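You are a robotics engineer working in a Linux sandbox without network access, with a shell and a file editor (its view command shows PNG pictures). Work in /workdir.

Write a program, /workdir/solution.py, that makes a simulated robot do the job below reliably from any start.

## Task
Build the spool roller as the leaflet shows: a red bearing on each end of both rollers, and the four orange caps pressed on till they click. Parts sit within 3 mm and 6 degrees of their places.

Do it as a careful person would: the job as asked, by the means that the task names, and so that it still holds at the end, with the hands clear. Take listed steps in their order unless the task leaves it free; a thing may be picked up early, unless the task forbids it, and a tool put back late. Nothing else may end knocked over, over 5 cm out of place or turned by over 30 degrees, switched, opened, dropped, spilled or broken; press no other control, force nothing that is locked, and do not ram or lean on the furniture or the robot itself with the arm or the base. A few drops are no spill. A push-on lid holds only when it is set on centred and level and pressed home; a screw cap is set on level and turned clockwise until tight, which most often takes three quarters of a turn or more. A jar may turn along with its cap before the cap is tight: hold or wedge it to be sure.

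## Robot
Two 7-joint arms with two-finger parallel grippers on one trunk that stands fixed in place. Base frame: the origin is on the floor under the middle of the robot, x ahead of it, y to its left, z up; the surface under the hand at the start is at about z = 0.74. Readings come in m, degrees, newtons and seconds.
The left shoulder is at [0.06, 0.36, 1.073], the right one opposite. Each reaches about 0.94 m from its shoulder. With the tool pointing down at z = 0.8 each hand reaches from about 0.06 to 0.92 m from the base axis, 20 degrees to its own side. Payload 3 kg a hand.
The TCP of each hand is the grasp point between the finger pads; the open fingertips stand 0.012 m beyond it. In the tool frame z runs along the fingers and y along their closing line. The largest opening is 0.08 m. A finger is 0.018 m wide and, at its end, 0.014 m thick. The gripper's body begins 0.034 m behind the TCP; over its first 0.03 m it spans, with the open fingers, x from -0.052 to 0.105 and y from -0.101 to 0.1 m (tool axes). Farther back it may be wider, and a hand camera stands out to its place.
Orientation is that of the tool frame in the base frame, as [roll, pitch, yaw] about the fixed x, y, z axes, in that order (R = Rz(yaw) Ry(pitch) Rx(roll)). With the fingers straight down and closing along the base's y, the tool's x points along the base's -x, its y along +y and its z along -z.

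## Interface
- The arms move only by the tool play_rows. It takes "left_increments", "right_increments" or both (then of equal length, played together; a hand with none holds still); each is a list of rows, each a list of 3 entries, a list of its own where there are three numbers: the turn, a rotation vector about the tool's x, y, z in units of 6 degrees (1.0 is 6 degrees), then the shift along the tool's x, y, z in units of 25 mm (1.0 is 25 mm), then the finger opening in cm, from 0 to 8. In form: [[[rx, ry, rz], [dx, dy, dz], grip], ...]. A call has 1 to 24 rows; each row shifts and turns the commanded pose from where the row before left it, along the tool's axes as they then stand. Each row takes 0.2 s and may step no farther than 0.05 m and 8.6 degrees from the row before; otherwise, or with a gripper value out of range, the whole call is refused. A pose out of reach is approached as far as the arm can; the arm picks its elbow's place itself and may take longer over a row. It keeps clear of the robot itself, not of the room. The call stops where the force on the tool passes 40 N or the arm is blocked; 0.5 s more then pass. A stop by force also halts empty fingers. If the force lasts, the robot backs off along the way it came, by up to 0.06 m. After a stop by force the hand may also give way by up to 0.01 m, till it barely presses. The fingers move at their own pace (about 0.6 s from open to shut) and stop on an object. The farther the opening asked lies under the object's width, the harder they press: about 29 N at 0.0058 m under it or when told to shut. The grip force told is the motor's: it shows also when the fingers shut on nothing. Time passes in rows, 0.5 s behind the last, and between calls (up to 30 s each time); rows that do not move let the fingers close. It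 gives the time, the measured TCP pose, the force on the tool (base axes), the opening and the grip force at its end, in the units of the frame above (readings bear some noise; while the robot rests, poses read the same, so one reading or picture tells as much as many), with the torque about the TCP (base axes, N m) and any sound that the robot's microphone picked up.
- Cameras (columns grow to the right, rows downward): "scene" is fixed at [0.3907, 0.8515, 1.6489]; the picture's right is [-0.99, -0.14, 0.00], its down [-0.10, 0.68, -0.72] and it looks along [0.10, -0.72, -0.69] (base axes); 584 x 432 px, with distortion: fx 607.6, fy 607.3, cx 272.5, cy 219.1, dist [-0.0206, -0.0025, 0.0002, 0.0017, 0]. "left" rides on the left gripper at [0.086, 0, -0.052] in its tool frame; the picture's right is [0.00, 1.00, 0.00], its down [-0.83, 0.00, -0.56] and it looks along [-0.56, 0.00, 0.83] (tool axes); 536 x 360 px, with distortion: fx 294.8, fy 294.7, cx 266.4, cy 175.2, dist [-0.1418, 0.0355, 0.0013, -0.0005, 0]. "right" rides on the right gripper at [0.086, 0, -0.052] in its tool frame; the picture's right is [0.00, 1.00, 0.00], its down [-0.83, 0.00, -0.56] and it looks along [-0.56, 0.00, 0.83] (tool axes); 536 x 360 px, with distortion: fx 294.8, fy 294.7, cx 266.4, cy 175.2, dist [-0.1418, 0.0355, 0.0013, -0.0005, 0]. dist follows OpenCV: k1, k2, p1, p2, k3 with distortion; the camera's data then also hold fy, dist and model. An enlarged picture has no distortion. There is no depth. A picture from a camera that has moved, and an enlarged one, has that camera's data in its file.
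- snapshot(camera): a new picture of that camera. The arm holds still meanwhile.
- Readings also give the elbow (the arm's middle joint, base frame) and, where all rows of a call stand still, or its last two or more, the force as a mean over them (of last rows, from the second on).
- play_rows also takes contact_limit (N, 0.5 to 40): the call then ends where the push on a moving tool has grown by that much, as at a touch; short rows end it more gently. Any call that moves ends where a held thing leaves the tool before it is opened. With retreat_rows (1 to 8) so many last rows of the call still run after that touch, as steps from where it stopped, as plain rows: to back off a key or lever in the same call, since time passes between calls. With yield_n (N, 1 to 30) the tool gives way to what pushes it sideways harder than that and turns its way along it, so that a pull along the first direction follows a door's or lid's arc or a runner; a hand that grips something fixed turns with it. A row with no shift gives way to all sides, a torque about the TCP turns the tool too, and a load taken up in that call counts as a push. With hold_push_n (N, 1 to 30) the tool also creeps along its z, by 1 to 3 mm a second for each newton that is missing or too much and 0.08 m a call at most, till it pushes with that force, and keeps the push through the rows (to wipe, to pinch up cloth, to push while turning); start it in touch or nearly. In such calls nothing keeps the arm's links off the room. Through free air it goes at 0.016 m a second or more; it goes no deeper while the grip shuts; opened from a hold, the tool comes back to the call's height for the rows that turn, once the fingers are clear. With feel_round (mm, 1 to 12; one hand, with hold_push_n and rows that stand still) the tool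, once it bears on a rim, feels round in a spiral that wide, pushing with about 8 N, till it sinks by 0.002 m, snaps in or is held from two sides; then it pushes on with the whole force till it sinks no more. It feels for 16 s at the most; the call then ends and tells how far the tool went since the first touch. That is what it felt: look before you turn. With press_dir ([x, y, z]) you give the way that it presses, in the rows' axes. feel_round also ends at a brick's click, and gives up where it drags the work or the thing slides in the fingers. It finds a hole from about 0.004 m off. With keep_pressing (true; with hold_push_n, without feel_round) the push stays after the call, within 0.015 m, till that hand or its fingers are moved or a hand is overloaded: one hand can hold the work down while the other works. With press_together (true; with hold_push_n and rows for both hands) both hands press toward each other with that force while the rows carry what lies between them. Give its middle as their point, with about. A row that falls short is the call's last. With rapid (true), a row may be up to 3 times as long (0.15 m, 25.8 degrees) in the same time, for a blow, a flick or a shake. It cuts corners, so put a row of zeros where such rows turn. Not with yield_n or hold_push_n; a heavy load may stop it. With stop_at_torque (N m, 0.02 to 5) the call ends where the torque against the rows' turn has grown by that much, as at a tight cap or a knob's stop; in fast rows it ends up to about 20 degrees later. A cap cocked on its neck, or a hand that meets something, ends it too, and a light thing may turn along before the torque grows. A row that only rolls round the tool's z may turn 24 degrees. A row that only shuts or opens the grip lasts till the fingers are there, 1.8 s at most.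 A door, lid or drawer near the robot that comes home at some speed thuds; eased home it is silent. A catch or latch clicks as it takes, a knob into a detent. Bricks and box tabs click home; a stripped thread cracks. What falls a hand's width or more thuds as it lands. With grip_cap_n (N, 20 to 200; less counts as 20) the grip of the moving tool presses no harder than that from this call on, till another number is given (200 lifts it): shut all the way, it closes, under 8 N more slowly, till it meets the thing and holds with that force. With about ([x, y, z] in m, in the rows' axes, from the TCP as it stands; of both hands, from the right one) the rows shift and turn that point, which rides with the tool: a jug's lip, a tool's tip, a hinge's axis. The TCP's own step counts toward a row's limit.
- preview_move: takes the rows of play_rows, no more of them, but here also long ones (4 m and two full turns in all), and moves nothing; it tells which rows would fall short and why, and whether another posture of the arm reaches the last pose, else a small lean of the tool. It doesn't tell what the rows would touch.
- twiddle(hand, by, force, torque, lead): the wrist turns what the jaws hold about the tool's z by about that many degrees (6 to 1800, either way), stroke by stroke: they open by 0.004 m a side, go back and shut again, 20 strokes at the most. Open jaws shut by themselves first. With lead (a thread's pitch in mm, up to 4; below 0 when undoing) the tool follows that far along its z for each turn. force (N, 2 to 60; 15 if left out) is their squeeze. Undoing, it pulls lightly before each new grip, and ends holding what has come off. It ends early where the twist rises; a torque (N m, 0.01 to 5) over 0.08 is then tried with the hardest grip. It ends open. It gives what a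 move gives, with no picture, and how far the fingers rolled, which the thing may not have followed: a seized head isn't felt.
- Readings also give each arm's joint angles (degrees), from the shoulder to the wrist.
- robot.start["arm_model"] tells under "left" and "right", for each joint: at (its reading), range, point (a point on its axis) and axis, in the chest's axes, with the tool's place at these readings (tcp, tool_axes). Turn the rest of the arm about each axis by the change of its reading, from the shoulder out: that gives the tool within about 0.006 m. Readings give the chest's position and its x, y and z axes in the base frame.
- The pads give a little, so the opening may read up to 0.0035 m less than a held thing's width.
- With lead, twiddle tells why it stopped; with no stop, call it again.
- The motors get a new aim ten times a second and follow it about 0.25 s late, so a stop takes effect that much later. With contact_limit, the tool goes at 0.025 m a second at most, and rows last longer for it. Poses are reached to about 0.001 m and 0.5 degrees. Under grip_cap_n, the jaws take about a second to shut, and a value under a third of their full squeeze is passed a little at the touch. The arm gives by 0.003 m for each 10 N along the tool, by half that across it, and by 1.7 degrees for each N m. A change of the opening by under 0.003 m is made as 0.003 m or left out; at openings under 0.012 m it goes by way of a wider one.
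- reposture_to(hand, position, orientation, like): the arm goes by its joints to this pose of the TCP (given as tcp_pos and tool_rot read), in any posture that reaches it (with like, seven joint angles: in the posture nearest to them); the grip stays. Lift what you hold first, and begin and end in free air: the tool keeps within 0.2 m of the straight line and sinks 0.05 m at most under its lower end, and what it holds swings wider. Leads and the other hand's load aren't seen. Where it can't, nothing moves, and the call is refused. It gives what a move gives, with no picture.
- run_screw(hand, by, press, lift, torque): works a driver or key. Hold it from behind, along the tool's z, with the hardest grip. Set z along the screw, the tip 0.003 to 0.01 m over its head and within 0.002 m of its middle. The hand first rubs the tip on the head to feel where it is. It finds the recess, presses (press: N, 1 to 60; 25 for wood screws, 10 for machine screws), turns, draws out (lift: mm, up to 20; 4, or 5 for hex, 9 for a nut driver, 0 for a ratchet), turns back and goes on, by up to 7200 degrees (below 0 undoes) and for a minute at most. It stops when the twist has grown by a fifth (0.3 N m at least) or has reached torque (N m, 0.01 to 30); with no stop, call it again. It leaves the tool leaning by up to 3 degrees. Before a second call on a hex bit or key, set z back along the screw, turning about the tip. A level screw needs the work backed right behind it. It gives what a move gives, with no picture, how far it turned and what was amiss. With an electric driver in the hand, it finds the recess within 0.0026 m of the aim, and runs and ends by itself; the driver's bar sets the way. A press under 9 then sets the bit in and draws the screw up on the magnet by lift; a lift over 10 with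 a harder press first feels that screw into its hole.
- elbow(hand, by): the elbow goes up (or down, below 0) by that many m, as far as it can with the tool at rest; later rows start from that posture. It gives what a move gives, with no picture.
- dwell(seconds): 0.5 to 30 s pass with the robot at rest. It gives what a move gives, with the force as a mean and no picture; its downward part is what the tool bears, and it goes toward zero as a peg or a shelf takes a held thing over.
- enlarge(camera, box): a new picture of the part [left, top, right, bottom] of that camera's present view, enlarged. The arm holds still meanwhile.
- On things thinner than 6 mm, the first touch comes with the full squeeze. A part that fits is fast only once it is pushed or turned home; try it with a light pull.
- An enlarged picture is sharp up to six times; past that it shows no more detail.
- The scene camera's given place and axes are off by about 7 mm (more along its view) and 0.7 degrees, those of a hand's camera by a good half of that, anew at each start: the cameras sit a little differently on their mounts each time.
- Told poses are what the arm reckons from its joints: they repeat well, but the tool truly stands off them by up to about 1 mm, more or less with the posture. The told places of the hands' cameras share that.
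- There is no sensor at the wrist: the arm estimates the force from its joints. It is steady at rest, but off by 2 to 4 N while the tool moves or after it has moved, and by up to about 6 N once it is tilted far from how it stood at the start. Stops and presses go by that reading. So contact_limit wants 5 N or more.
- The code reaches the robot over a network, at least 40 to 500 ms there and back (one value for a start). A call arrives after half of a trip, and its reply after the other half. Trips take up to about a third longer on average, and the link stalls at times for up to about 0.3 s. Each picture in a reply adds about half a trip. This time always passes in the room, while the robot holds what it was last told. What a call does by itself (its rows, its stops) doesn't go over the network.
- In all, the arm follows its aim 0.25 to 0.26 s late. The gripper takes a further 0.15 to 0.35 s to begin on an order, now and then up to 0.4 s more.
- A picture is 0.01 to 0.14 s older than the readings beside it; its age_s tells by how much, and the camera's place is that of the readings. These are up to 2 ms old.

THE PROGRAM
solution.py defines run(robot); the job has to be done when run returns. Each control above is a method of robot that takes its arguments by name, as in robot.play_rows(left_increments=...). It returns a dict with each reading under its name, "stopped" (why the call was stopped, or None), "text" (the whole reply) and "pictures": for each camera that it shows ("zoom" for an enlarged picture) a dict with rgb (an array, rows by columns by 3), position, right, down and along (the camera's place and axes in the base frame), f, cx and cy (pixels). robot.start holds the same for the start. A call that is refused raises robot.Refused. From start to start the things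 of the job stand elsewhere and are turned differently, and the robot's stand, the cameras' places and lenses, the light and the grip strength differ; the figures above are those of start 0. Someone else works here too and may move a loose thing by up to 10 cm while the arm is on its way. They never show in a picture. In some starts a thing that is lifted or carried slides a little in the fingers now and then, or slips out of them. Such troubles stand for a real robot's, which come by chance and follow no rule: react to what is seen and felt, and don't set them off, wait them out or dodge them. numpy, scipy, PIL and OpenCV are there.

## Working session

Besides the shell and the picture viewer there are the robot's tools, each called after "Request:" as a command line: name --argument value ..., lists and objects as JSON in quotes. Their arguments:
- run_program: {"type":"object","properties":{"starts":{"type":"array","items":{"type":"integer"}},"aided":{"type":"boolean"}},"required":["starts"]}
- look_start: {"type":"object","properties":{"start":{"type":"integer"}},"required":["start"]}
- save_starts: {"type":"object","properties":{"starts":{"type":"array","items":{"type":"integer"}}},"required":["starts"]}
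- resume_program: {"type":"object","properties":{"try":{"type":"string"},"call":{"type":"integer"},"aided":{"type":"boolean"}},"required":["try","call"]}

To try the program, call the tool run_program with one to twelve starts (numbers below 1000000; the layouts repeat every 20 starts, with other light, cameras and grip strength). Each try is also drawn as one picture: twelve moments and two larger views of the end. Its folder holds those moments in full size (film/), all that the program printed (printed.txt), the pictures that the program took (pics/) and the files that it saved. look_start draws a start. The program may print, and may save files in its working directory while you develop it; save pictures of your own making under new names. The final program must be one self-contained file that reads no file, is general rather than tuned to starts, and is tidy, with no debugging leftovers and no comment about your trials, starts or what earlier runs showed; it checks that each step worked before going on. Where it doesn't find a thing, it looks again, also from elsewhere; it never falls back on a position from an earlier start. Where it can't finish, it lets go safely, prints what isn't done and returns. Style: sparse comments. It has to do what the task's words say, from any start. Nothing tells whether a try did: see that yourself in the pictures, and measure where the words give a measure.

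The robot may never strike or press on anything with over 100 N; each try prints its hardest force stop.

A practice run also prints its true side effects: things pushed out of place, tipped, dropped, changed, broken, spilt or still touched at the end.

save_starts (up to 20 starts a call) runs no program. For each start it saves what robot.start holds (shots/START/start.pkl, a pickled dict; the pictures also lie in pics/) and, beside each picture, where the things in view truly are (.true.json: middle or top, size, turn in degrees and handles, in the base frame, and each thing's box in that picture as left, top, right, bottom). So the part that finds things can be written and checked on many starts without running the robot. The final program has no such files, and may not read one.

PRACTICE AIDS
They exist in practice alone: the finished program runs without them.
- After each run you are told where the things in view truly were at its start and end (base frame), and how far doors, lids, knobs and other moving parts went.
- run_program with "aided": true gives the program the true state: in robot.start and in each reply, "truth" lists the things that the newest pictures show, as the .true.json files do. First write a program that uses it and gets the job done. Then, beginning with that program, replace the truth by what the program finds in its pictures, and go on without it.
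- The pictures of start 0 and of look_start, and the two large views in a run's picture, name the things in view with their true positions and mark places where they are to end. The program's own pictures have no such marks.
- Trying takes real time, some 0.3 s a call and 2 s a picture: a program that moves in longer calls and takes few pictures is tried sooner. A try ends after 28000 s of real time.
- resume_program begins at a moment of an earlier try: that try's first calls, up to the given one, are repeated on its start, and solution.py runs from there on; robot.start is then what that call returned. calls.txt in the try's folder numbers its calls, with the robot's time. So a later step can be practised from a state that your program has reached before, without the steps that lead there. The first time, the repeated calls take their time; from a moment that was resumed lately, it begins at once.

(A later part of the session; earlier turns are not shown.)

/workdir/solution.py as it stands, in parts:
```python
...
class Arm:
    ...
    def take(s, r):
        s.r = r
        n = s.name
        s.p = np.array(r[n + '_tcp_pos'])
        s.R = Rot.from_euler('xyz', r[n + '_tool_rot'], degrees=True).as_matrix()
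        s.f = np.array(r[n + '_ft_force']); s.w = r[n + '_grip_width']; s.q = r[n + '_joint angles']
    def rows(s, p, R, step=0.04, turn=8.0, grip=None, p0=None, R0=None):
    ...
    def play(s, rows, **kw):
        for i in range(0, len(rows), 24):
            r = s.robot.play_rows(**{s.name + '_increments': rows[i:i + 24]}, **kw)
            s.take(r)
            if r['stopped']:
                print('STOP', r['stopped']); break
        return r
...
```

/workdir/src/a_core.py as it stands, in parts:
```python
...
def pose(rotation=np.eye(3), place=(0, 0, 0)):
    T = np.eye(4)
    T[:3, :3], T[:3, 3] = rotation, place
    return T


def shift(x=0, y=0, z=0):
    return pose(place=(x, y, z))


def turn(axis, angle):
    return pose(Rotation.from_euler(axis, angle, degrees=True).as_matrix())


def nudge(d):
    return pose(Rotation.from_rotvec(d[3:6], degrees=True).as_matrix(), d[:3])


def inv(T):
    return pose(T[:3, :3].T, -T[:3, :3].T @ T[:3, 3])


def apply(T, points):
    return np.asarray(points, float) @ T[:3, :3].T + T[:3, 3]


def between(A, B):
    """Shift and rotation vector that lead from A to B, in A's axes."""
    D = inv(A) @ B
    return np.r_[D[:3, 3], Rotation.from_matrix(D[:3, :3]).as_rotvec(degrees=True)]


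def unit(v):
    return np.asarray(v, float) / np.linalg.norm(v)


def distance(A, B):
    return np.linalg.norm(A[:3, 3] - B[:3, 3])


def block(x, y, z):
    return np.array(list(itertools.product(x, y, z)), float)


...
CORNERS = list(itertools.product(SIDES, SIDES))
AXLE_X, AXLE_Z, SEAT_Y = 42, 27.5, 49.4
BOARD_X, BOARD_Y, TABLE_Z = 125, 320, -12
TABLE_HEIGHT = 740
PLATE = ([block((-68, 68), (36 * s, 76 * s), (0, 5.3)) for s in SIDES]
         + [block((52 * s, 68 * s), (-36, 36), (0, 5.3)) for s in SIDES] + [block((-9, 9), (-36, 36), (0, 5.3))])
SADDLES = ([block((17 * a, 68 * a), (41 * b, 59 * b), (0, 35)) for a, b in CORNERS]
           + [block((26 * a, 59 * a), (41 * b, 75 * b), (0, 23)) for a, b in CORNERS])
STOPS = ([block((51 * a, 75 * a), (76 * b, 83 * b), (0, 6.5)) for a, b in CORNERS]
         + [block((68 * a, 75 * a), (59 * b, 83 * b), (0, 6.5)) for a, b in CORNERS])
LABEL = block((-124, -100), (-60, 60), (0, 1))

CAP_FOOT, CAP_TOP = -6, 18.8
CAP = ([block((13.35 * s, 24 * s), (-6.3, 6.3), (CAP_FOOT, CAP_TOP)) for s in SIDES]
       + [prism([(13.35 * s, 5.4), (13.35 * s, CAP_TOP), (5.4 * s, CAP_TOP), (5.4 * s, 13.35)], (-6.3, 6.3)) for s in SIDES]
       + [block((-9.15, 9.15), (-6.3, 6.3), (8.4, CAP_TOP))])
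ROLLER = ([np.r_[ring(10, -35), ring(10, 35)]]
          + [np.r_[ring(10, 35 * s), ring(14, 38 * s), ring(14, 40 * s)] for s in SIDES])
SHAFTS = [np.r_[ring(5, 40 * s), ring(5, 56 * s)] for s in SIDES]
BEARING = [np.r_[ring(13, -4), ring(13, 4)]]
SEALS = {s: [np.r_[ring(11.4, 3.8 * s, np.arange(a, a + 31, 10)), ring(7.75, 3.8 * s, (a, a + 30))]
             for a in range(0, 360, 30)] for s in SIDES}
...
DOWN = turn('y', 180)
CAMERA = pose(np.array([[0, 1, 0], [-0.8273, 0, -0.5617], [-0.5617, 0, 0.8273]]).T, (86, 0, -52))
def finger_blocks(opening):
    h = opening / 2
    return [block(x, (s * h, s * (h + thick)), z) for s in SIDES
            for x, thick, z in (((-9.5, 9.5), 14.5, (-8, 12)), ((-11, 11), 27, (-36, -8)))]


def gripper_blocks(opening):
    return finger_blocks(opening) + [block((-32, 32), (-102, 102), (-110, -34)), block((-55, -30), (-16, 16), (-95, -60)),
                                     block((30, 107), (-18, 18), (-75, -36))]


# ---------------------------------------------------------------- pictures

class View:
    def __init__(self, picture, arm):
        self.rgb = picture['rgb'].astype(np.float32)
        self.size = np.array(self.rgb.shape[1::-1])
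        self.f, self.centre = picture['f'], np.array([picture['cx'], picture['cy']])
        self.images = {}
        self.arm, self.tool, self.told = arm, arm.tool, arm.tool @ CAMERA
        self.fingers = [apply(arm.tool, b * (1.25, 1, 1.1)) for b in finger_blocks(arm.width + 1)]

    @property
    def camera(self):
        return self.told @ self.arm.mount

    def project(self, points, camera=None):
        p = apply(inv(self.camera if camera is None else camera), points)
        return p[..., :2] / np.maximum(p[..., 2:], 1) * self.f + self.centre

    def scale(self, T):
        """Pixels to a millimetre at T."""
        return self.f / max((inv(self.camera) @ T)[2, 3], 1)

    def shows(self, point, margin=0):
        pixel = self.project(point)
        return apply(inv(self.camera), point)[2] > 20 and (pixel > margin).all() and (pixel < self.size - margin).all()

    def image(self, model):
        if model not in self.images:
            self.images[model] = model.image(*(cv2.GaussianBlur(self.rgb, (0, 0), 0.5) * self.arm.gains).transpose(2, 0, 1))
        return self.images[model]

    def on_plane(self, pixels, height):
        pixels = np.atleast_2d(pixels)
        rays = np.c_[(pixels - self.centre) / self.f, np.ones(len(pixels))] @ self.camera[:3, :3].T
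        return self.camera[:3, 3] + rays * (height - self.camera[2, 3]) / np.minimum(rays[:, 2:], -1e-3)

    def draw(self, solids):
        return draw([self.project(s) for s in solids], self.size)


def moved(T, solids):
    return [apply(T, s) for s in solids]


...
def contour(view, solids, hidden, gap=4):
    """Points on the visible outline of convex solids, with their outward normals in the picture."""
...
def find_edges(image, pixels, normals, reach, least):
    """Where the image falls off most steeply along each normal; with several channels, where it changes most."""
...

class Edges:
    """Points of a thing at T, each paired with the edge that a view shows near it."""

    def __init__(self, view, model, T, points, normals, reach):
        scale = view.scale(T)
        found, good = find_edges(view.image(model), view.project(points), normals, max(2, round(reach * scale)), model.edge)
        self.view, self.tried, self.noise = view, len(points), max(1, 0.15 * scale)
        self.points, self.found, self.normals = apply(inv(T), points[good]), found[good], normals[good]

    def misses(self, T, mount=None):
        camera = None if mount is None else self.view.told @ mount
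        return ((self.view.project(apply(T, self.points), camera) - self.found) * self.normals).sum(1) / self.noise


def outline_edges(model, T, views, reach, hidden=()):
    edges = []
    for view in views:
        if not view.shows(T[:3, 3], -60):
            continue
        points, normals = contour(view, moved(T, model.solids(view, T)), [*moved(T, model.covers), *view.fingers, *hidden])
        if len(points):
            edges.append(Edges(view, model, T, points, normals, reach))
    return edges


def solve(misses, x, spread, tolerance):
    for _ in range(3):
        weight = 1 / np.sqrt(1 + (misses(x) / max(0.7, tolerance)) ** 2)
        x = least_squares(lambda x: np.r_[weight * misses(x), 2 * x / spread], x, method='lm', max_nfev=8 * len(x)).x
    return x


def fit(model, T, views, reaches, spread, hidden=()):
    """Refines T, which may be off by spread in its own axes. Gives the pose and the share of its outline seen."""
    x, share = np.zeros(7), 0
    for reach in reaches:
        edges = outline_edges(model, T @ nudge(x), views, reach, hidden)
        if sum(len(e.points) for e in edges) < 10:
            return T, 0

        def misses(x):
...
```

```bash
cd /workdir/src && python3 - <<'EOF'
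s=open('a_core.py').read()
a=s.index('class View:'); b=s.index('def moved(')
s=s[:a]+'''class View:
    """An undistorted picture from a hand's camera. Points and poses are in the kit's axes."""

    def __init__(self, arm, rgb, f, centre):
        self.arm, self.reading, self.width = arm, arm.reading, arm.width
        self.rgb, self.f, self.centre = rgb.astype(np.float32), f, np.array(centre)
        self.size = np.array(rgb.shape[1::-1])
        self.images = {}

    @property
    def tool(self):
        return inv(self.arm.kit) @ self.reading

    @property
    def camera(self):
        return self.tool @ CAMERA @ self.arm.mount

    @property
    def fingers(self):
        return moved(self.tool, finger_blocks(self.width + 1))

    def project(self, points, camera=None):
        p = apply(inv(self.camera if camera is None else camera), points)
        return p[..., :2] / np.maximum(p[..., 2:], 1) * self.f + self.centre

    def scale(self, point):
        """Pixels to a millimetre at this point."""
        return self.f / max(apply(inv(self.camera), point)[2], 1)

    def shows(self, points, margin=0):
        pixels = self.project(points)
        return ((pixels > margin) & (pixels < self.size - margin)).all(-1)

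    def on_plane(self, pixel, height):
        camera = self.camera
        ray = camera[:3, :3] @ np.r_[(pixel - self.centre) / self.f, 1]
        return camera[:3, 3] + ray * (height - camera[2, 3]) / min(ray[2], -1e-3)

    def image(self, model):
        if model not in self.images:
            colours = cv2.GaussianBlur(self.rgb, (0, 0), 0.6) * self.arm.gains
            self.images[model] = model.image(*colours.transpose(2, 0, 1)).astype(np.float32)
        return self.images[model]

    def draw(self, solids):
        camera = self.camera
        return draw([self.project(s, camera) for s in solids], self.size)


'''+s[b:]
a=s.index('class Edges:')
s=s[:a]+'''class Edges:
    """Points of a thing at T, each paired with the edge that a view shows near it."""

    def __init__(self, view, model, T, points, normals, reach):
        scale = view.scale(T[:3, 3])
        found, good = find_edges(view.image(model), view.project(points), normals, max(2, round(reach * scale)), model.edge)
        self.view, self.tried, self.noise = view, len(points), max(1, 0.25 * scale)
        self.points, self.found, self.normals = apply(inv(T), points[good]), found[good], normals[good]
        self.camera, self.unmounted = view.camera, view.tool @ CAMERA

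    def misses(self, T, mount=None):
        pixels = self.view.project(apply(T, self.points), self.camera if mount is None else self.unmounted @ mount)
        return ((pixels - self.found) * self.normals).sum(1) / self.noise


def outline_edges(model, T, views, reach, hidden=()):
    edges = []
    for view in views:
        if view.shows(T[:3, 3], -100):
            points, normals = contour(view, moved(T, model.solids(view, T)), [*moved(T, model.covers), *view.fingers, *hidden])
            if len(points):
                edges.append(Edges(view, model, T, points, normals, reach))
    return edges


def solve(misses, x, spread, tolerance):
    """Robust least squares. Neighbouring edge points err together, so that all of them count as about twenty."""
    for _ in range(3):
        now = misses(x)
        weight = np.sqrt(min(1, 20 / len(now)) / (1 + (now / max(0.7, tolerance)) ** 2)) / 0.4
        x = least_squares(lambda x: np.r_[weight * misses(x), x / spread], x, method='lm', max_nfev=8 * len(x)).x
    return x


def fit(model, T, views, reaches, spread, hidden=(), axes=np.eye(4)):
    """Refines T, which may be off by spread along and about the axes. Gives the pose and the share of its outline seen."""
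    pivot = pose(axes[:3, :3], apply(T, model.middle))
    local = inv(pivot) @ T
    x, share = np.zeros(7), 0
    for reach in reaches:
        edges = outline_edges(model, pivot @ nudge(x) @ local, views, reach, hidden)
        if sum(len(e.points) for e in edges) < 10:
            return T, 0

        def misses(x):
            P = pivot @ nudge(x) @ local
            return np.concatenate([e.misses(P) + x[6] / e.noise for e in edges])

        x = solve(misses, x, np.r_[spread, 0.5], reach)
        share = (abs(misses(x)) < 1.3).sum() / sum(e.tried for e in edges)
    return pivot @ nudge(x) @ local, share


def calibrate(arm, views):
    """Fits the camera's place on its mount and the kit's pose together, from the frame and the open fingertips."""
    x, share = np.r_[np.zeros(6), between(np.eye(4), arm.mount)], 0
    tips = np.array([(7.3, s * (arm.width / 2 + y), 11.2) for s in SIDES for y in np.arange(3, 9.1)])
    up = np.tile((0.0, -1.0), (len(tips), 1))
    for reach in (14, 9, 5, 3, 2, 1.5, 1.5):
        frame = outline_edges(Frame, nudge(x), views, reach)
        fingers = [Edges(v, Frame, v.tool, apply(v.tool, tips), up, reach) for v in views if reach <= 5]
        if sum(len(e.points) for e in frame) < 50:
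            return 0

        def misses(x):
            kit, mount = nudge(x), nudge(x[6:])
            return np.concatenate([e.misses(kit, mount) for e in frame] + [e.misses(e.view.tool, mount) for e in fingers])

        x = solve(misses, x, np.array([30, 30, 0.1 if reach > 5 else 20, 0.01, 0.01, 10, 15, 15, 15, 1, 1, 1]), reach)
        arm.mount = nudge(x[6:])
        share = (abs(misses(x)) < 1.3).sum() / sum(e.tried for e in frame + fingers)
    arm.kit = arm.kit @ nudge(x)
    return share

'''
s=s.replace("""LABEL = block""","""RESTS = ([block((-11.5, 21.5), (s * y - 8.5, s * y + 8.5), (0, 7.5)) for s in SIDES for y in (150, 230)]
         + [block((64, 96), (s * y - 5, s * y + 5), (0, 15)) for s in SIDES for y in (183, 227)])
LABEL = block""")
open('a_core.py','w').write(s)
EOF
cat > b_models.py <<'EOF'
# ---------------------------------------------------------------- what things look like

BOARD_COLOUR = np.array([1, 0.93, 0.78])


def ramp(value, zero, one):
    return np.clip((value - zero) / (one - zero), 0, 1)


def warmth(r, g):
    return (r - g) / (r + g + 0.3)


def yellowness(r, g, b):
    return (g - b) / np.maximum(r - g, 0.01)


def on_board(points):
    return (abs(points[..., 0]) < BOARD_X) & (abs(points[..., 1]) < BOARD_Y)


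def resting_turns(faces, leans, step):
    tilts = [np.eye(4)] + [turn(axis, s * lean) for lean in leans for axis in 'xy' for s in SIDES]
    return [turn('z', yaw) @ tilt @ face for face, span in faces for tilt in tilts for yaw in range(0, span, step)]


class Model:
    covers, middle, edge, doubt = [], (0, 0, 0), 0.08, 1

    @classmethod
    def solids(cls, view, T):
        return cls.shape


class Frame(Model):
    shape, covers, edge = PLATE, SADDLES + STOPS, 0.04

    @staticmethod
    def image(r, g, b):
        return -(r + g + b) / 3


class Cap(Model):
    name, shape, body, middle, size, least = 'cap', CAP, CAP, (0, 0, 6.4), 28, 0.6
    spread = (5, 5, 5, 15, 15, 15)
    turns = resting_turns([(turn('x', 90), 360), (np.eye(4), 180), (turn('x', 180), 180), (turn('y', 90), 360)], [28], 15)

    @staticmethod
    def image(r, g, b):
        return ramp(warmth(r, g), 0.04, 0.25) * ramp(yellowness(r, g, b), 0.15, 0.35)


class Bearing(Model):
    name, body, size, least, doubt = 'bearing', BEARING, 14, 0.4, 0.4
    spread = (2, 2, 0.3, 1, 1, 8)
    turns = resting_turns([(np.eye(4), 180)], [], 15) + [turn('x', 90)]

    @staticmethod
    def solids(view, T):
        """The red seal that faces the camera, without the part that a cradle may hide."""
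        facing = unit((inv(T) @ view.camera)[:3, 3])[1]
        seal = SEALS[1 if facing > 0 else -1] if abs(facing) > 0.22 else []
        return [s for s in seal if T[2, 3] > 18 or T[2, :3] @ s.mean(0) > -4]

    @staticmethod
    def image(r, g, b):
        warm, yellow = warmth(r, g), yellowness(r, g, b)
        orange = cv2.erode(((warm > 0.17) & (yellow > 0.4)).astype(np.uint8), np.ones((3, 3)))
        return ramp(warm, 0.03, 0.18) * ramp(yellow, 0.5, 0.3) * (1 - cv2.dilate(orange, np.ones((7, 7))))


class Roller(Model):
    name, shape, covers, body, size, least = 'roller', ROLLER, SHAFTS, ROLLER + SHAFTS, 45, 0.5
    spread = (5, 5, 2, 2, 2, 8)
    turns = resting_turns([(np.eye(4), 180)], [], 6)

    @staticmethod
    def image(r, g, b):
        blue = cv2.GaussianBlur(b / (r + 0.01), (0, 0), 0.8)
        return ramp(blue, 0.795, 0.845) * ramp(blue, 0.99, 0.93) * ramp(g, 0.45, 0.7)


class Part:
    def __init__(self, model, place):
        self.model, self.place, self.misses = model, place, 0

    @property
    def body(self):
        return moved(self.place, self.model.body)

    @property
    def middle(self):
        return apply(self.place, self.model.middle)


def spun(T, up):
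    """The same round part, turned about its axis so that its z is nearest to up."""
    axis = T[:3, 1]
    x = np.cross(axis, up)
    if np.linalg.norm(x) < 0.1:
        return T
    return pose(np.stack([unit(x), axis, np.cross(unit(x), axis)], 1), T[:3, 3])


def settled(model, T):
    """A cap that nearly lies on a face does lie on it."""
    if model is not Cap:
        return spun(T, (0, 0, 1))
    k = abs(T[2, :3]).argmax()
    normal = T[:3, k] * np.sign(T[2, k])
    middle = apply(T, model.middle)
    level = shift(*middle) @ nudge(np.r_[0, 0, 0, np.degrees(np.cross(normal, (0, 0, 1)))]) @ shift(*-middle) @ T
    gap = apply(level, np.concatenate(CAP))[:, 2].min() - (0 if on_board(middle) else TABLE_Z)
    return shift(z=-gap) @ level if normal[2] > 0.996 and abs(gap) < 2 else T


# ---------------------------------------------------------------- finding things

def board_gains(view):
    """Gains that give the bare board its usual colour in this camera."""
    grid = block(np.arange(-90, 91, 10), np.r_[-300:-99:10, 100:301:10], [0])
    u, v = view.project(grid[view.shows(grid, 2)]).astype(int).T
    return (BOARD_COLOUR / np.median(view.rgb[v, u], axis=0)).astype(np.float32)


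def spot_frame(view):
    """How well the frame's outline matches in a view of the table from above, and its rough pose."""
    top = TABLE_HEIGHT - TABLE_Z
    origin, cell = np.array([150, -500]), 2
    grid = block(origin[0] + cell * np.arange(400), origin[1] + cell * np.arange(500), [top + 5])
    u, v = view.project(grid).reshape(400, 500, 2).astype(np.float32).transpose(2, 0, 1)
    grey = view.rgb.mean(2)
    plan = cv2.remap(np.minimum(grey, np.percentile(grey, 70)), u, v, cv2.INTER_LINEAR, borderValue=float(np.median(grey)))
    best = (0, None)
    for yaw in range(-44, 45, 4):
        dark = draw([apply(turn('z', yaw), s)[:, 1::-1] / cell + 50 for s in PLATE], (101, 101))
        _, score, _, (j, i) = cv2.minMaxLoc(cv2.matchTemplate(plan, 1 - dark.astype(np.float32), cv2.TM_CCOEFF_NORMED))
        if score > best[0]:
            best = (score, shift(*(origin + cell * np.array([i + 50, j + 50])), top) @ turn('z', yaw))
    return best


def evidence(model, view, ignored=()):
    """Above 0 where the view shows the model's colour, below 0 where it does not, 0 where it cannot tell."""
    image = np.clip(4 * view.image(model) - 2, -model.doubt, 1)
    image[cv2.dilate(view.draw([*view.fingers, *ignored]), np.ones((5, 5))) > 0] = 0
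    return image


def agreement(model, T, views, images):
    """The evidence inside the model's outline, less what spills around it, as a share of the outline's area."""
    score, area = 0, 0
    for view, image in zip(views, images):
        if view.shows(T[:3, 3]):
            scale = view.scale(T[:3, 3])
            inside = view.draw(moved(T, model.solids(view, T)))
            near, far = (cv2.dilate(inside, np.ones((2 * int(mm * scale + 0.5) + 1,) * 2)) for mm in (1, 3.5))
            score += (image[inside > 0].sum() - 0.5 * np.maximum(image[far > near], 0).sum()) / scale ** 2
            area += np.count_nonzero(image[inside > 0]) / scale ** 2
    return score / max(area, 0.2 * model.size ** 2)


def guesses(model, near, views, images):
    """Resting poses around a point that best explain the evidence in all views at once."""
    span = np.linspace(-1, 1, 33) * (model.size + 6)
    levels = np.array([TABLE_Z, 0, 5, 10, 15, 21, 27])
    floors = block(near[0] + span, near[1] + span, levels)
    cluttered = (abs(floors[:, 0]) < 100) & (abs(floors[:, 1]) < 100)
    floors = floors[cluttered | (floors[:, 2] <= 5)]
    windows = []
    for view, image in zip(views, images):
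        if view.shows(near):
            shrink = 30 / (view.scale(near) * (model.size + 6))
            matrix = np.c_[np.eye(2) * shrink, 90 - shrink * view.project(near)]
            windows.append((view, view.camera, matrix, cv2.warpAffine(image, matrix, (181, 181))))
    found = []
    for rotation in model.turns:
        corners = apply(rotation, np.concatenate(model.body))
        bottom = corners[:, 2].min()
        places = floors - (0, 0, bottom)
        T, total = shift(*near) @ rotation, np.zeros(len(places))
        for view, camera, matrix, window in windows:
            outline = [(view.project(s, camera) - view.project(near, camera)) * matrix[0, 0] + 40
                       for s in moved(T, model.solids(view, T))]
            match = cv2.matchTemplate(window, draw(outline, (81, 81)).astype(np.float32), cv2.TM_CCORR)
            u, v = (view.project(places, camera) * matrix[0, 0] + matrix[:, 2] - 40).T
            total += map_coordinates(match, [v, u], order=1)
        total *= np.where(floors[:, 2] > 0, 0.92 - 0.002 * floors[:, 2], 1)
        total[(floors[:, 2] < 0) & on_board(places + corners[corners[:, 2] < bottom + 3].mean(0))] = -1
        found.append((total.max(), shift(*places[total.argmax()]) @ rotation))
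    return [T for _, T in sorted(found, key=lambda f: -f[0])[:5]]


def search(model, views, ignored, wanted):
    """All things of one kind that the views show at places which `wanted` accepts."""
    images = [evidence(model, v, ignored) for v in views]
    found = []
    for view, image in zip(views, images):
        patches = (image > 0).astype(np.uint8)
        if model is not Bearing:
            patches = cv2.morphologyEx(patches, cv2.MORPH_OPEN, np.ones((7, 7)))
        for _ in range(40):
            count, labels, stats, centres = cv2.connectedComponentsWithStats(patches)
            if count < 2:
                break
            i = 1 + stats[1:, cv2.CC_STAT_AREA].argmax()
            patch, near = labels == i, view.on_plane(centres[i], 10)
            area = stats[i, cv2.CC_STAT_AREA] / view.scale(near) ** 2
            if wanted(near) and 0.15 < area / model.size ** 2 < 4:
                fitted = [fit(model, T, views, (4, 2, 1), model.spread, ignored)[0] for T in guesses(model, near, views, images)]
                score, T = max(((agreement(model, T, views, images), T) for T in fitted), key=lambda f: f[0])
                log('   ?', model.name, near, round(area), round(score, 2), T[:3, 3])  # DBG
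                part = Part(model, settled(model, T))
                if score > model.least and all(np.linalg.norm(part.middle - p.middle) > 7 for p in found):
                    found.append(part)
                    for v, im in zip(views, images):
                        im[cv2.dilate(v.draw(part.body), np.ones((5, 5))) > 0] = 0
                    if (image[patch] == 0).any():
                        patch = image <= 0
            patches[patch] = 0
    return found

EOF
cat > c_arm.py <<'EOF'
# ---------------------------------------------------------------- free space

def surface(corners, gap):
    low, high = corners.min(0), corners.max(0)
    grid = block(*(np.linspace(a, b, int((b - a) / gap) + 2) for a, b in zip(low, high)))
    return grid[(np.isclose(grid, low) | np.isclose(grid, high)).any(1)]


FINGER_POINTS = np.concatenate([surface(b, 2.5) for b in finger_blocks(0)[:2]])
BODY_POINTS = np.concatenate([surface(b, 9) for b in gripper_blocks(0)[4:]])


def gripper_points(opening):
    finger = FINGER_POINTS + (0, opening / 2, 0)
    return np.concatenate([finger, finger * (1, -1, 1), BODY_POINTS])


def grippers_apart(A, opening_a, B, opening_b):
    points = apply(inv(A) @ B, gripper_points(opening_b))
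    return min(np.maximum(b.min(0) - points, points - b.max(0)).max(1).min() for b in gripper_blocks(opening_a))


class Terrain:
    """The height of everything on the table, on a grid of millimetres."""
    ORIGIN, SIZE = np.array([-450, -800]), np.array([900, 1600])

    def __init__(self, solids):
        leaflet = np.clip((np.arange(self.SIZE[0]) + self.ORIGIN[0] - 143) / 0.48, 0, 270) + TABLE_Z
        self.height = np.repeat(leaflet[:, None], self.SIZE[1], 1).astype(np.float32)
        board = block((-BOARD_X, BOARD_X), (-BOARD_Y, BOARD_Y), (0,))
        clutter = [block((100, 300), (352 * s, 560 * s), (60,)) for s in SIDES]
        for solid in [board, *clutter, *PLATE, *SADDLES, *STOPS, *RESTS, *solids]:
            cells = solid[:, :2] - self.ORIGIN
            low, high = np.clip([cells.min(0) - 1, cells.max(0) + 2], 0, self.SIZE).astype(int)
            if (high > low).all():
                patch = self.height[low[0]:high[0], low[1]:high[1]]
                inside = draw([(cells - low)[:, ::-1]], (high - low)[::-1]) > 0
                patch[inside] = np.maximum(patch[inside], solid[:, 2].max())
        self.grown = {}

    def under(self, points, margin):
        if margin not in self.grown:
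            self.grown[margin] = cv2.dilate(self.height, cv2.getStructuringElement(cv2.MORPH_ELLIPSE, (2 * margin + 1,) * 2))
        i, j = np.clip(np.round(points[:, :2] - self.ORIGIN), 0, self.SIZE - 1).astype(int).T
        return self.grown[margin][i, j]

    def clearance(self, points, margin):
        """How far the points are above whatever lies within the margin of them."""
        return (points[:, 2] - self.under(points, margin)).min()


# ---------------------------------------------------------------- the arms

class Trouble(Exception):
    pass


def raised(T, height):
    return shift(z=height) @ T


def viewpoint(target, reach, heading, pitch):
    """The tool's pose from which its camera looks at the target."""
    return shift(*target) @ turn('z', heading) @ turn('y', pitch) @ DOWN @ pose(place=-CAMERA[:3, 3] - reach * CAMERA[:3, 2])


class Arm:
    def __init__(self, robot, name, side):
        self.robot, self.name, self.side = robot, name, side
        self.lens = robot.start['pictures'][name]
        self.kit, self.mount, self.gains = np.eye(4), np.eye(4), np.full(3, 1 / 150, np.float32)
        self.opening, self.load, self.held_width = 80, None, 0
        self.read(robot.start)
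        self.aim = self.reading

    def read(self, reply):
        rotation = Rotation.from_euler('xyz', reply[self.name + '_tool_rot'], degrees=True).as_matrix()
        self.reading = pose(rotation, 1000 * np.array(reply[self.name + '_tcp_pos']))
        self.width = 1000 * reply[self.name + '_grip_width']
        self.force = np.array(reply[self.name + '_ft_force'])
        self.heard = str(reply.get('heard') or '')
        if self.heard or reply.get('stopped'): log(self.name, 'heard', self.heard, 'stop', str(reply.get('stopped'))[:150], 'f', self.force, 't', reply['time'])  # DBG

    @property
    def tool(self):
        return inv(self.kit) @ self.reading

    @property
    def points(self):
        load = [np.concatenate(self.load.body)] if self.load else []
        return np.concatenate([gripper_points(max(self.opening, self.width)), *load])

    def twist(self, T):
        """The tool's turn about the vertical, counted from the middle of the wrist's range, and its lean."""
        R = turn('z', 75 * self.side) @ T @ inv(DOWN)
        _, _, z, w = Rotation.from_matrix(R[:3, :3]).as_quat(canonical=True)
        angle = np.degrees(2 * np.arctan2(z, w))
        return angle, between(turn('z', angle), R)[3:]

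    def route(self, goal, terrain, start=None):
        """Up as far as needed, across without passing the wrist's limit, and down."""
        start = inv(self.kit) @ self.aim if start is None else start
        a, b = (np.r_[T[:3, 3], np.hstack(self.twist(T))] for T in (start, goal))
        count = int(max(np.linalg.norm(b[:3] - a[:3]) / 40, np.linalg.norm(b[3:] - a[3:]) / 7.5)) + 1
        path = [shift(*v[:3]) @ turn('z', v[3] - 75 * self.side) @ nudge(np.r_[0, 0, 0, v[4:]]) @ DOWN
                for v in np.linspace(a, b, count + 1)]
        if terrain is None:
            return path[1:]
        clouds = [apply(T, self.points) for T in path]
        level = 10 + max(T[2, 3] + (np.maximum(terrain.under(c, 20), 26) - c[:, 2]).max() for T, c in zip(path, clouds))
        return [raised(T, max(0, level - T[2, 3])) for T in path] + [goal]

    def rows(self, path, stride, swing=8):
        rows, here = [], self.aim
        for goal in path:
            d = between(here, self.kit @ goal)
            if abs(d).max() < 0.05:
                continue
            count = int(max(np.linalg.norm(d[:3]) / stride, np.linalg.norm(d[3:]) / swing)) + 1
            for i in range(count):
                step = Rotation.from_rotvec(-d[3:] * i / count, degrees=True).apply(d[:3]) / count
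                rows.append([(d[3:] / count / 6).tolist(), (step / 25).tolist(), self.opening / 10])
            here = self.kit @ goal
        return rows

    def reaches(self, path):
        thinned = path[:-3][::len(path) // 16 + 1] + path[-3:]
        rows = self.rows(thinned, 1000, 170)
        if not rows:
            return True
        try:
            text = self.robot.preview_move(**{self.name + '_increments': rows})['text']
        except self.robot.Refused:
            return False
        if 'fall short' in text: log('   preview', text[:200])  # DBG
        return 'fall short' not in text

    def play(self, rows, **limits):
        reply = self.robot.play_rows(**{self.name + '_increments': rows}, **limits)
        self.read(reply)
        if reply['stopped']:
            self.aim = self.reading
        if self.load and self.width < self.held_width - 5:
            name, self.load = self.load.model.name, None
            raise Trouble(f'a {name} slipped out of the {self.name} hand')
        return bool(reply['stopped'])

    def follow(self, path, stride=45, **limits):
        """Moves along the path and tells whether something stopped the tool."""
        rows = self.rows(path, stride)
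        for i in range(0, len(rows), 24):
            done = rows[i:i + 24]
            for spin, step, _ in done:
                self.aim = self.aim @ nudge(np.r_[25 * np.array(step), 6 * np.array(spin)])
            if self.play(done, **limits):
                return True
        return False

    def go(self, *path, trust=0.3):
        """A move through free air. The aim is known only by dead reckoning, so it is drawn toward the reading."""
        for _ in range(3):
            if self.follow(path):
                raise Trouble(f'the {self.name} arm was stopped on its way')
            error = between(self.aim, self.reading)
            if np.linalg.norm(error[:3]) < 3 and np.linalg.norm(error[3:]) < 2:
                self.aim = self.aim @ nudge(trust * error)
                return
            log(self.name, 'go error', error)  # DBG
            self.aim, path = self.reading, path[-1:]
        raise Trouble(f'the {self.name} arm cannot reach its goal')

    def travel(self, goal, terrain):
        self.go(*self.route(goal, terrain))

    def touch(self, goal, force, stride=10):
        """Moves until the push has grown by force. Gives how far the tool stayed short of the goal."""
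        way = unit(goal[:3, 3] - self.tool[:3, 3])
        self.follow([goal], stride, contact_limit=force)
        return (goal[:3, 3] - self.tool[:3, 3]) @ way

    def home_in(self, goal):
        """Comes down to the goal in stages, each of which takes out the error of the one before."""
        for height in (8, 4, 0):
            self.go(raised(goal, height), trust=1)

    def jaws(self, opening):
        self.opening = opening
        if opening > 0:
            self.load = None
        self.play([[[0, 0, 0], [0, 0, 0], opening / 10]])

    def grip(self, model, place, width):
        self.jaws(0)
        log(self.name, 'grip', model.name, 'w', self.width, 'for', width)  # DBG
        if not -4 < self.width - width < 1.5:
            self.jaws(min(80, width + 12))
            raise Trouble(f'the {self.name} hand missed a {model.name}')
        self.load, self.held_width = Part(model, inv(self.tool) @ place), self.width

    def picture(self, box):
        zoom = self.robot.enlarge(camera=self.name, box=[int(round(b)) for b in box])
        note_truth(zoom)  # DBG
        zoom = zoom['pictures']['zoom']
        return View(self, zoom['rgb'], zoom['f'], (zoom['cx'], zoom['cy']))

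    def look(self, point=None, span=0):
        """A picture of everything in view, or one that is about span wide around the point."""
        size = np.array(self.lens['rgb'].shape[1::-1])
        if point is None:
            return self.picture([0, 0, *size])
        p = apply(inv(self.tool @ CAMERA @ self.mount), point)
        flat = p[:2] / p[2]
        centre = flat * (1 - 0.12 * min(1, flat @ flat)) * self.lens['f'] + (self.lens['cx'], self.lens['cy'])
        half = size / 2 * np.clip(span * self.lens['f'] / p[2] / size[0], 0.2, 1)
        centre = np.clip(centre, half, size - half)
        return self.picture([*(centre - half), *(centre + half)])

    def look_sharp(self):
        """Everything in view at twice the resolution, pieced together from four pictures."""
        size = np.array(self.lens['rgb'].shape[1::-1])
        f, whole = 1.8 * self.lens['f'], np.zeros((2 * size[1], 2 * size[0], 3), np.float32)
        for corner in itertools.product((0, 0.46), repeat=2):
            tile = self.picture([*(size * corner), *(size * corner + 0.54 * size)])
            matrix = np.c_[np.eye(2) * f / tile.f, size - tile.centre * f / tile.f]
            cv2.warpAffine(tile.rgb, matrix, tuple(2 * size), whole, borderMode=cv2.BORDER_TRANSPARENT)
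        return View(self, whole, f, size)

EOF
cat > d_job.py <<'EOF'
# ---------------------------------------------------------------- grasps, in the part's axes

FLIPS = (np.eye(4), turn('z', 180))
ACROSS = turn('z', 90) @ DOWN
CAP_GRASP = shift(z=19.5) @ ACROSS


class Grasp:
    def __init__(self, tool, width, opening, cost):
        self.tool, self.width, self.opening, self.cost = tool, width, opening, cost


def roller_grasps():
    for flip, spin, along, pitch in itertools.product(FLIPS, range(-36, 37, 6), (0, -8, 8), (0, 12)):
        tool = flip @ shift(y=along) @ turn('y', spin) @ ACROSS @ turn('y', pitch) @ shift(z=-4)
        yield Grasp(tool, 20, 32, abs(spin) / 12 + abs(along) / 4 + pitch / 6)


def bearing_grasps():
    for flip, spin, along, depth, opening in itertools.product(FLIPS, range(-20, 21, 5), (4, 7, 0), (8, 5), (38, 33)):
        tool = flip @ turn('y', spin) @ ACROSS @ shift(x=along, z=-depth)
        yield Grasp(tool, 26, opening, abs(spin) / 10 + abs(along - 4) / 4 + (8 - depth) / 6 + (38 - opening) / 5)


def cap_grasps():
    """From the top to place it, by the feet to pass it on, or in any way to lay it down elsewhere."""
    for flip, opening in itertools.product(FLIPS, (59, 55)):
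        narrow = (59 - opening) / 4
        yield Grasp(flip @ CAP_GRASP, 48, opening, narrow)
        for depth, lean in itertools.product((7.7, 10), (0, 12)):
            tool = flip @ shift(z=-4 - lean / 10) @ turn('x', -90) @ ACROSS @ turn('y', lean) @ shift(z=-depth)
            yield Grasp(tool, 48, opening, 1 + narrow + (depth - 7.7) / 2 + lean / 6)
    lines = [((0, 0, 6.4), np.eye(4), 48), ((0, 0, 13), turn('z', 90), 12.6)]
    lines += [((16 * s, 0, 6.4), turn(axis, 90), width) for s in SIDES for axis, width in (('y', 24.8), ('z', 12.6))]
    for (centre, axes, width), angle, flip, depth, offset in itertools.product(
            lines, range(0, 360, 15), FLIPS, (2, 5, 8), (0, -5, 5)):
        tool = shift(*centre) @ axes @ turn('x', angle) @ flip @ ACROSS @ shift(x=offset, z=-depth)
        yield Grasp(tool, width, width + 10, 9 + depth / 8 + abs(offset) / 5)


GRASPS = {Roller: list(roller_grasps()), Bearing: list(bearing_grasps()), Cap: list(cap_grasps())}


def lean_of(T):
    return np.degrees(np.arccos(np.clip(-T[2, 2], -1, 1)))


def tightness(terrain, tool, opening):
    """A cost for the lack of room around the open gripper and its way in; None where it does not fit."""
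    points = gripper_points(opening)
    points = apply(tool, np.concatenate([points, points - (0, 0, 12)]))
    if terrain.clearance(points, 1) < 1:
        return None
    return sum(cost for margin, cost in ((2, 6), (4, 1.5)) if terrain.clearance(points, margin) < 1)


# ---------------------------------------------------------------- the job

class Slot(Part):
    def __init__(self, model, x, y):
        super().__init__(model, shift(x * AXLE_X, y * SEAT_Y, AXLE_Z))
        self.x, self.y, self.filled = x, y, False


class Job:
    def __init__(self, robot):
        self.arms = {1: Arm(robot, 'left', 1), -1: Arm(robot, 'right', -1)}
        self.slots = [Slot(Roller, x, 0) for x in SIDES] + [Slot(m, x, y) for m in (Bearing, Cap) for x, y in CORNERS]
        self.loose, self.stale, self.parked = [], set(SIDES), set()
        self.located = False

    def built(self):
        return [s for slot in self.slots if slot.filled for s in slot.body]

    def terrain(self, without=None):
        return Terrain(self.built() + [s for part in self.loose if part is not without for s in part.body])

    def park(self, arm):
        if arm not in self.parked:
            home = inv(arm.kit) @ shift(400, 560 * arm.side, 1020) @ turn('z', -45 * arm.side) @ DOWN
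            arm.travel(home, self.terrain() if self.located else None)
            self.parked.add(arm)

    def use(self, arm):
        self.park(self.arms[-arm.side])
        self.parked.discard(arm)

    def visit(self, arm, target, reach, heading, pitch):
        self.use(arm)
        arm.travel(viewpoint(target, reach, heading, pitch), self.terrain() if self.located else None)

    # ------------------------------------------------------------ looking

    def locate(self):
        for side, x, y in ((1, 500, 0), (-1, 500, -120), (1, 500, 200), (-1, 620, 0), (1, 400, 0)):
            arm = self.arms[side]
            for each in self.arms.values():
                each.kit = np.eye(4)
            self.located = False
            self.visit(arm, (x, y, TABLE_HEIGHT), 430, 0, 20)
            view = arm.look()
            score, kit = spot_frame(view)
            log('frame', score, kit[:3, 3]); keep('spot', view)  # DBG
            if score < 0.45:
                continue
            for each in self.arms.values():
                each.kit = kit
            self.located = True
            if self.calibrate(arm) and self.calibrate(self.arms[-side]):
                return
        raise Trouble('the frame was not found')

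    def calibrate(self, arm):
        views = []
        for heading, pitch in ((0, 5), (-90 * arm.side, 5)):
            self.visit(arm, (0, 0, 0), 220, heading, pitch)
            views.append(arm.look())
        views += self.survey_views(arm, 0)
        share = calibrate(arm, views)
        log(arm.name, 'cal', share, between(np.eye(4), arm.mount), arm.kit[:3, 3])  # DBG
        if share < 0.6:
            return False
        arm.gains = board_gains(views[-1])
        for view in views:
            view.images.clear()
        self.take_stock(arm, views[2:])
        return True

    def survey_views(self, arm, attempt):
        s = arm.side
        stations = [(((-20, 215 * s, 0), 290, -90 * s, 0), ((-20, 170 * s, 0), 330, 0, 22)),
                    (((-30, 90 * s, 0), 270, -130 * s, 0), ((-30, 110 * s, 0), 280, -40 * s, 0)),
                    (((-30, 330 * s, 0), 330, -60 * s, 5), ((-30, 300 * s, 0), 330, 30 * s, 0))][attempt]
        views = []
        for station in stations:
            self.visit(arm, *station)
            views.append(arm.look_sharp())
        return views

    def take_stock(self, arm, views, afresh=True):
        def wanted(p):
            return -200 < p[0] < 140 and -15 < p[1] * arm.side < 520

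        keep('survey', *views)  # DBG
        if afresh:
            self.loose = [p for p in self.loose if p.middle[1] * arm.side < 0]
        for model, lookalikes in ((Roller, [LABEL]), (Bearing, []), (Cap, STOPS)):
            if any(slot.model is model and not slot.filled for slot in self.slots):
                for part in search(model, views, lookalikes + self.built(), wanted):
                    self.loose = [p for p in self.loose if p.model is not model or np.linalg.norm(p.middle - part.middle) > 12]
                    self.loose.append(part)
                    log(arm.name, 'sees', model.name, part.middle, 'tilt', np.degrees(np.arccos(abs(part.place[2, 1]))).round(), off_truth(arm, part))  # DBG
        self.stale.discard(arm.side)

    def find(self, model):
        for side in list(self.stale):
            self.take_stock(self.arms[side], self.survey_views(self.arms[side], 0))
        for attempt, side in itertools.product(range(3), SIDES):
            if any(p.model is model for p in self.loose):
                break
            self.take_stock(self.arms[side], self.survey_views(self.arms[side], attempt), attempt == 0)
        parts = [p for p in self.loose if p.model is model]
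        if not parts:
            raise Trouble(f'no {model.name} was found')
        return parts

    def recheck(self, arm, part):
        """A last look from right above the part, since it may have been moved."""
        model = part.model
        view = arm.look(part.middle, 3 * model.size + 40)
        hidden = STOPS + [s for p in self.loose if p is not part and p.model is model for s in p.body]
        T, share = fit(model, part.place, [view], (6, 3, 1.5, 1), (4, 4, 0.4, 2, 2, 8), hidden)
        score = agreement(model, T, [view], [evidence(model, view, hidden)])
        log(arm.name, 'recheck', between(part.place, T), round(share, 2), round(score, 2)); keep('recheck', view, model=model, T=T)  # DBG
        if share < 0.4 or score < model.least:
            self.stale.add(arm.side)
            raise Trouble(f'a {model.name} is no longer where it was')
        part.place = settled(model, T)
        log('   truth', off_truth(arm, part))  # DBG

    def gauge_load(self, arm):
        """Measures how the part sits in the fingers, as it may have slid."""
        model, tool = arm.load.model, arm.tool
        expected = tool @ arm.load.place
        view = arm.look(apply(expected, model.middle), {Roller: 200, Bearing: 60, Cap: 85}[model])
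        spread, hidden = (5, 0.5, 5, 1, 12, 1), STOPS if model is Cap else []
        T, share = fit(model, expected, [view], (3, 1.5, 0.8), spread, hidden, tool)
        if share < 0.7:
            pivot = pose(tool[:3, :3], apply(expected, model.middle))
            starts = [pivot @ nudge([x, 0, z, 0, pitch, 0]) @ inv(pivot) @ expected
                      for x, z, pitch in itertools.product((-6, 0, 6), (-3, 3, 9), (-15, 0, 15))]
            fits = [fit(model, start, [view], (4, 2, 0.8), spread, hidden, tool) for start in starts]
            T, share = max([(T, share + 0.1)] + fits, key=lambda f: f[1])
        log(arm.name, 'in hand', between(pose(tool[:3, :3], expected[:3, 3]), pose(T[:3, :3] @ expected[:3, :3].T @ tool[:3, :3], T[:3, 3])), round(share, 2)); keep('hand', view, model=model, T=T)  # DBG
        if share < 0.4:
            raise Trouble(f'the {model.name} in the {arm.name} hand cannot be made out')
        arm.load.place = inv(tool) @ T
        if model is not Cap:
            arm.load.place = spun(arm.load.place, (0, 0, -1))

    def gauge_frame(self, arm):
        """The frame's pose as this camera sees it from here, for the frame has play and the arm its errors."""
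        view = arm.look()
        hidden = self.built() + [s for p in self.loose for s in p.body] + (moved(arm.tool, arm.load.body) if arm.load else [])
        frame, share = fit(Frame, np.eye(4), [view], (4, 2, 1, 0.8), (2, 2, 0.4, 0.01, 0.01, 1), hidden)
        log(arm.name, 'frame', between(np.eye(4), frame)[[0, 1, 2, 5]], round(share, 2)); keep('frame', view, model=Frame, T=frame)  # DBG
        if share < 0.4:
            raise Trouble('the frame cannot be made out')
        return frame

    def offset(self, arm, slot, frame):
        """How far the part at a slot is from its seat, or None if there is none."""
        model, seat = slot.model, frame @ slot.place
        view = arm.look(seat[:3, 3], 3 * model.size + 40)
        hidden = STOPS + [s for other in self.slots if other.filled and other.model is model and other is not slot for s in other.body]
        spread = {Roller: (2, 3, 1, 1, 0.01, 1), Bearing: (0.3, 8, 0.2, 1, 0.01, 1), Cap: (1, 0.5, 3, 2, 3, 2)}[model]
        T, share = fit(model, seat, [view], (6, 3, 1.5, 1), spread, hidden)
        log(arm.name, 'offset', model.name, between(seat, T), round(share, 2)); keep('offset', view, model=model, T=T)  # DBG
        return between(seat, T) if share > 0.35 else None

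    # ------------------------------------------------------------ picking up

    def plan(self, parts):
        """The cheapest grasp of any of the parts that has room and that an arm can reach."""
        options = []
        for part in parts:
            terrain = self.terrain(without=part)
            for grasp in GRASPS[part.model]:
                tool = part.place @ grasp.tool
                tight = tightness(terrain, tool, grasp.opening) if tool[2, 2] < -0.7 else None
                for arm in self.arms.values() if tight is not None else ():
                    twist, across = abs(arm.twist(tool)[0]), max(0, -tool[1, 3] * arm.side)
                    cost = (grasp.cost + tight + lean_of(tool) / 15 + (twist / 100) ** 2 + across / 30 + 4 * part.misses
                            + 0.5 * (arm in self.parked))
                    if twist < 170:
                        options.append((cost, arm, part, grasp))
        terrain, refused = self.terrain(), []
        for cost, arm, part, grasp in sorted(options, key=lambda o: o[0]):
            tool = part.place @ grasp.tool
            if len(refused) > 25 or any(a is arm and distance(T, tool) < 25 and np.linalg.norm(between(T, tool)[3:]) < 14 for a, T in refused):
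                continue
            if arm.reaches(arm.route(tool @ shift(z=-45), terrain) + [tool]):
                log('plan', arm.name, part.model.name, part.middle, 'cost', round(cost, 1), grasp.cost, 'lean', round(lean_of(tool)), 'twist', round(arm.twist(tool)[0]))  # DBG
                return cost, arm, part, grasp
            refused.append((arm, tool))
        return None

    def pick(self, arm, part, grasp):
        self.use(arm)
        arm.opening = grasp.opening
        arm.travel(part.place @ grasp.tool @ shift(z=-45), self.terrain())
        self.recheck(arm, part)
        tool = part.place @ grasp.tool
        if self.terrain(without=part).clearance(apply(tool, gripper_points(grasp.opening)), 0) < 0:
            part.misses += 0.5
            return False
        part.misses += 1
        arm.go(tool @ shift(z=-28), trust=1)
        short = arm.touch(tool, 8)
        log(arm.name, 'at grasp', between(tool, arm.tool))  # DBG
        if short > 2.5:
            arm.go(tool @ shift(z=-30))
            raise Trouble(f'something is in the way of the fingers at a {part.model.name}')
        arm.grip(part.model, part.place, grasp.width)
        self.loose.remove(part)
        arm.go(raised(tool, 20))
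        return True

    def fetch(self, model):
        """Picks up a part of this kind, after moving aside any cap that is in the way. Gives the arm that holds it."""
        for _ in range(6):
            parts = self.find(model)
            plan = self.plan(parts)
            if plan is None or (model is not Cap and plan[0] > 8):
                caps = [c for c in self.loose if c.model is Cap
                        and any(0 < np.linalg.norm(c.middle - p.middle) < p.model.size + 42 for p in parts)]
                plan = self.plan(caps) or plan
            if plan is None:
                raise Trouble(f'no {model.name} can be grasped')
            _, arm, part, grasp = plan
            if self.pick(arm, part, grasp):
                if part.model is model:
                    return arm
                self.lay_down(arm)
        raise Trouble(f'no {model.name} could be picked up')

    def lay_down(self, arm):
        """Puts the load on a free part of the board; a cap goes on its side, or nearly so."""
        load, terrain = arm.load, self.terrain()
        corners = np.concatenate(load.model.body)
        faces = [(np.eye(4), 0)] if load.model is not Cap else [
            (turn('x', 90 * s + lean) @ turn('z', roll), abs(lean) / 10 + abs(roll) / 10)
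            for s in SIDES for lean in (0, -20, 20, -38, 38) for roll in (0, -20, 20, -35, 35)]
        options = []
        for x, y, yaw, (face, cost) in itertools.product((-85, -50, 45), (130, 190, 250), range(0, 360, 45), faces):
            place = shift(x, y * arm.side) @ turn('z', yaw) @ face @ shift(*-np.array(load.model.middle))
            place = raised(place, 0.5 - apply(place, corners)[:, 2].min())
            tool = place @ inv(load.place)
            if tool[2, 2] < -0.6 and terrain.clearance(apply(tool, gripper_points(arm.width + 12)), 3) > 0.3:
                room = sum(terrain.clearance(apply(place, corners), margin) < 0 for margin in (8, 16, 25))
                if room < 3:
                    feet = apply(pose(place[:3, :3]), (0, 0, -1))[1] * arm.side
                    options.append((cost + 3 * room + lean_of(tool) / 20 + (arm.twist(tool)[0] / 90) ** 2 - feet
                                    + distance(tool, arm.tool) / 150, place, tool))
        for _, place, tool in sorted(options, key=lambda o: o[0])[:15]:
            path = arm.route(raised(tool, 12), terrain)
            if arm.reaches(path + [tool]):
                log(arm.name, 'lay down', place[:3, 3], 'lean', lean_of(tool))  # DBG
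                arm.go(*path)
                arm.touch(raised(tool, -1), 6)
                break
        else:
            arm.touch(raised(arm.tool, -arm.tool[2, 3]), 6)
        self.stale.add(arm.side)
        arm.jaws(min(80, arm.width + 12))
        arm.go(raised(arm.tool, 35))

    # ------------------------------------------------------------ passing a cap

    def pass_over(self, giver):
        """Turns a cap that was lying on its side upright by passing it to the other hand, which it gives."""
        taker, terrain = self.arms[-giver.side], self.terrain()
        for x, y in ((-70, 190), (-40, 190), (-70, 0), (0, 190), (-10, 0)):
            cap = shift(x, y * giver.side, 60) @ turn('x', 45 * giver.side)
            offer = min((cap @ flip @ inv(giver.load.place) for flip in FLIPS), key=lean_of)
            take = max((cap @ flip @ CAP_GRASP for flip in FLIPS), key=lambda T: T[1, 0] * taker.side)
            points = np.concatenate([apply(offer, giver.points), apply(take, gripper_points(60))])
            offer, take = (raised(T, 14 - terrain.clearance(points, 10)) for T in (offer, take))
            if giver.reaches(giver.route(offer, terrain)) and taker.reaches(taker.route(take @ shift(z=-45), terrain) + [take]):
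                break
        else:
            raise Trouble('there is no place to pass a cap')
        giver.travel(offer, terrain)
        self.parked.discard(taker)
        taker.opening = 60
        away = shift(y=70 * taker.side) @ take @ shift(z=-45)
        taker.go(*taker.route(away, terrain), take @ shift(z=-35))
        self.gauge_load(giver)
        cap = giver.tool @ giver.load.place
        takes = [min((cap @ flip @ CAP_GRASP @ shift(z=-back) for flip in FLIPS), key=lambda T: abs(between(T, take)[5]))
                 for back in (0, 1, 2, 3, 4)]
        takes = [T for T in takes if min(grippers_apart(giver.tool, giver.width, T, w) for w in (48, 60)) > 0.8]
        if not takes:
            taker.go(away)
            raise Trouble('the cap leaves no room for the other hand')
        taker.go(takes[0] @ shift(z=-18), trust=1)
        if taker.touch(takes[0], 8) > 2.5:
            taker.go(takes[0] @ shift(z=-35), away)
            raise Trouble('the hands met before the cap was reached')
        taker.grip(Cap, cap, 48)
        giver.jaws(62)
        back = giver.tool @ shift(z=-35)
        giver.go(back, shift(y=60 * giver.side, z=20) @ back)
        self.park(giver)
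        return taker

    # ------------------------------------------------------------ putting in

    def line_up(self, arm, slot, outward=0):
        """Hovers over a slot and gives the tool's pose that would put the load there, and the frame's pose."""
        def goal(frame):
            seat = frame @ shift(y=outward * slot.y) @ slot.place
            return min((seat @ flip @ inv(arm.load.place) for flip in FLIPS), key=lambda T: abs(arm.twist(T)[0]))

        arm.travel(raised(goal(np.eye(4)), 45), self.terrain())
        frame = self.gauge_frame(arm)
        self.gauge_load(arm)
        if lean_of(goal(frame)) > 30:
            raise Trouble(f'the {slot.model.name} has turned in the fingers')
        return goal(frame), frame

    def put_roller(self, arm, slot):
        for along in (0, 1.2, -1.2, 2.4, -2.4):
            goal, frame = self.line_up(arm, slot)
            goal = shift(y=along) @ goal
            arm.home_in(raised(goal, 23))
            short = arm.touch(raised(goal, -2), 6) - 2
            log(arm.name, 'roller short', short, between(goal, arm.tool))  # DBG
            if short < 2.5:
                break
            arm.go(raised(goal, 30))
        else:
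            raise Trouble('the roller does not go into its notches')
        arm.jaws(32)
        arm.go(raised(goal, 50))
        error = self.offset(arm, slot, frame)
        if error is None or abs(error[:3]).max() > 3.5:
            raise Trouble('the roller is not in its notches')

    def put_bearing(self, arm, slot):
        goal, frame = self.line_up(arm, slot, 15.5)
        arm.home_in(raised(goal, 20))
        short = arm.touch(raised(goal, 0.2), 6)
        log(arm.name, 'bearing short', short, between(goal, arm.tool))  # DBG
        if short > 2.5:
            arm.go(raised(goal, 30))
            raise Trouble('the bearing does not go into its trough')
        short = arm.touch(shift(y=-7 * slot.y, z=0.2) @ goal, 8, 3)
        log(arm.name, 'slide short', short)  # DBG
        arm.jaws(38)
        if arm.side != slot.y:
            arm.go(raised(arm.tool, 35))
        self.push_bearing(slot, frame)

    def push_bearing(self, slot, frame):
        """Pushes on the bearing's outer face with the sides of both fingers, the shaft between them."""
        arm = self.arms[slot.y]
        self.use(arm)

        def at(y, z=35.5):
            return frame @ shift(slot.x * AXLE_X, slot.y * y, z) @ turn('z', -90 * slot.y) @ DOWN

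        for _ in range(3):
            if distance(arm.tool, at(65)) > 20:
                arm.travel(at(81, 60), self.terrain())
            arm.go(at(81))
            arm.jaws(13)
            short = arm.touch(at(55), 10, 4)
            log(arm.name, 'push', short, arm.tool[:3, 3], arm.force)  # DBG
            arm.go(at(70), at(70, 80))
            error = self.offset(arm, slot, frame)
            if error is None:
                break
            if error[1] * slot.y < 1.2:
                return
        raise Trouble('the bearing is not home')

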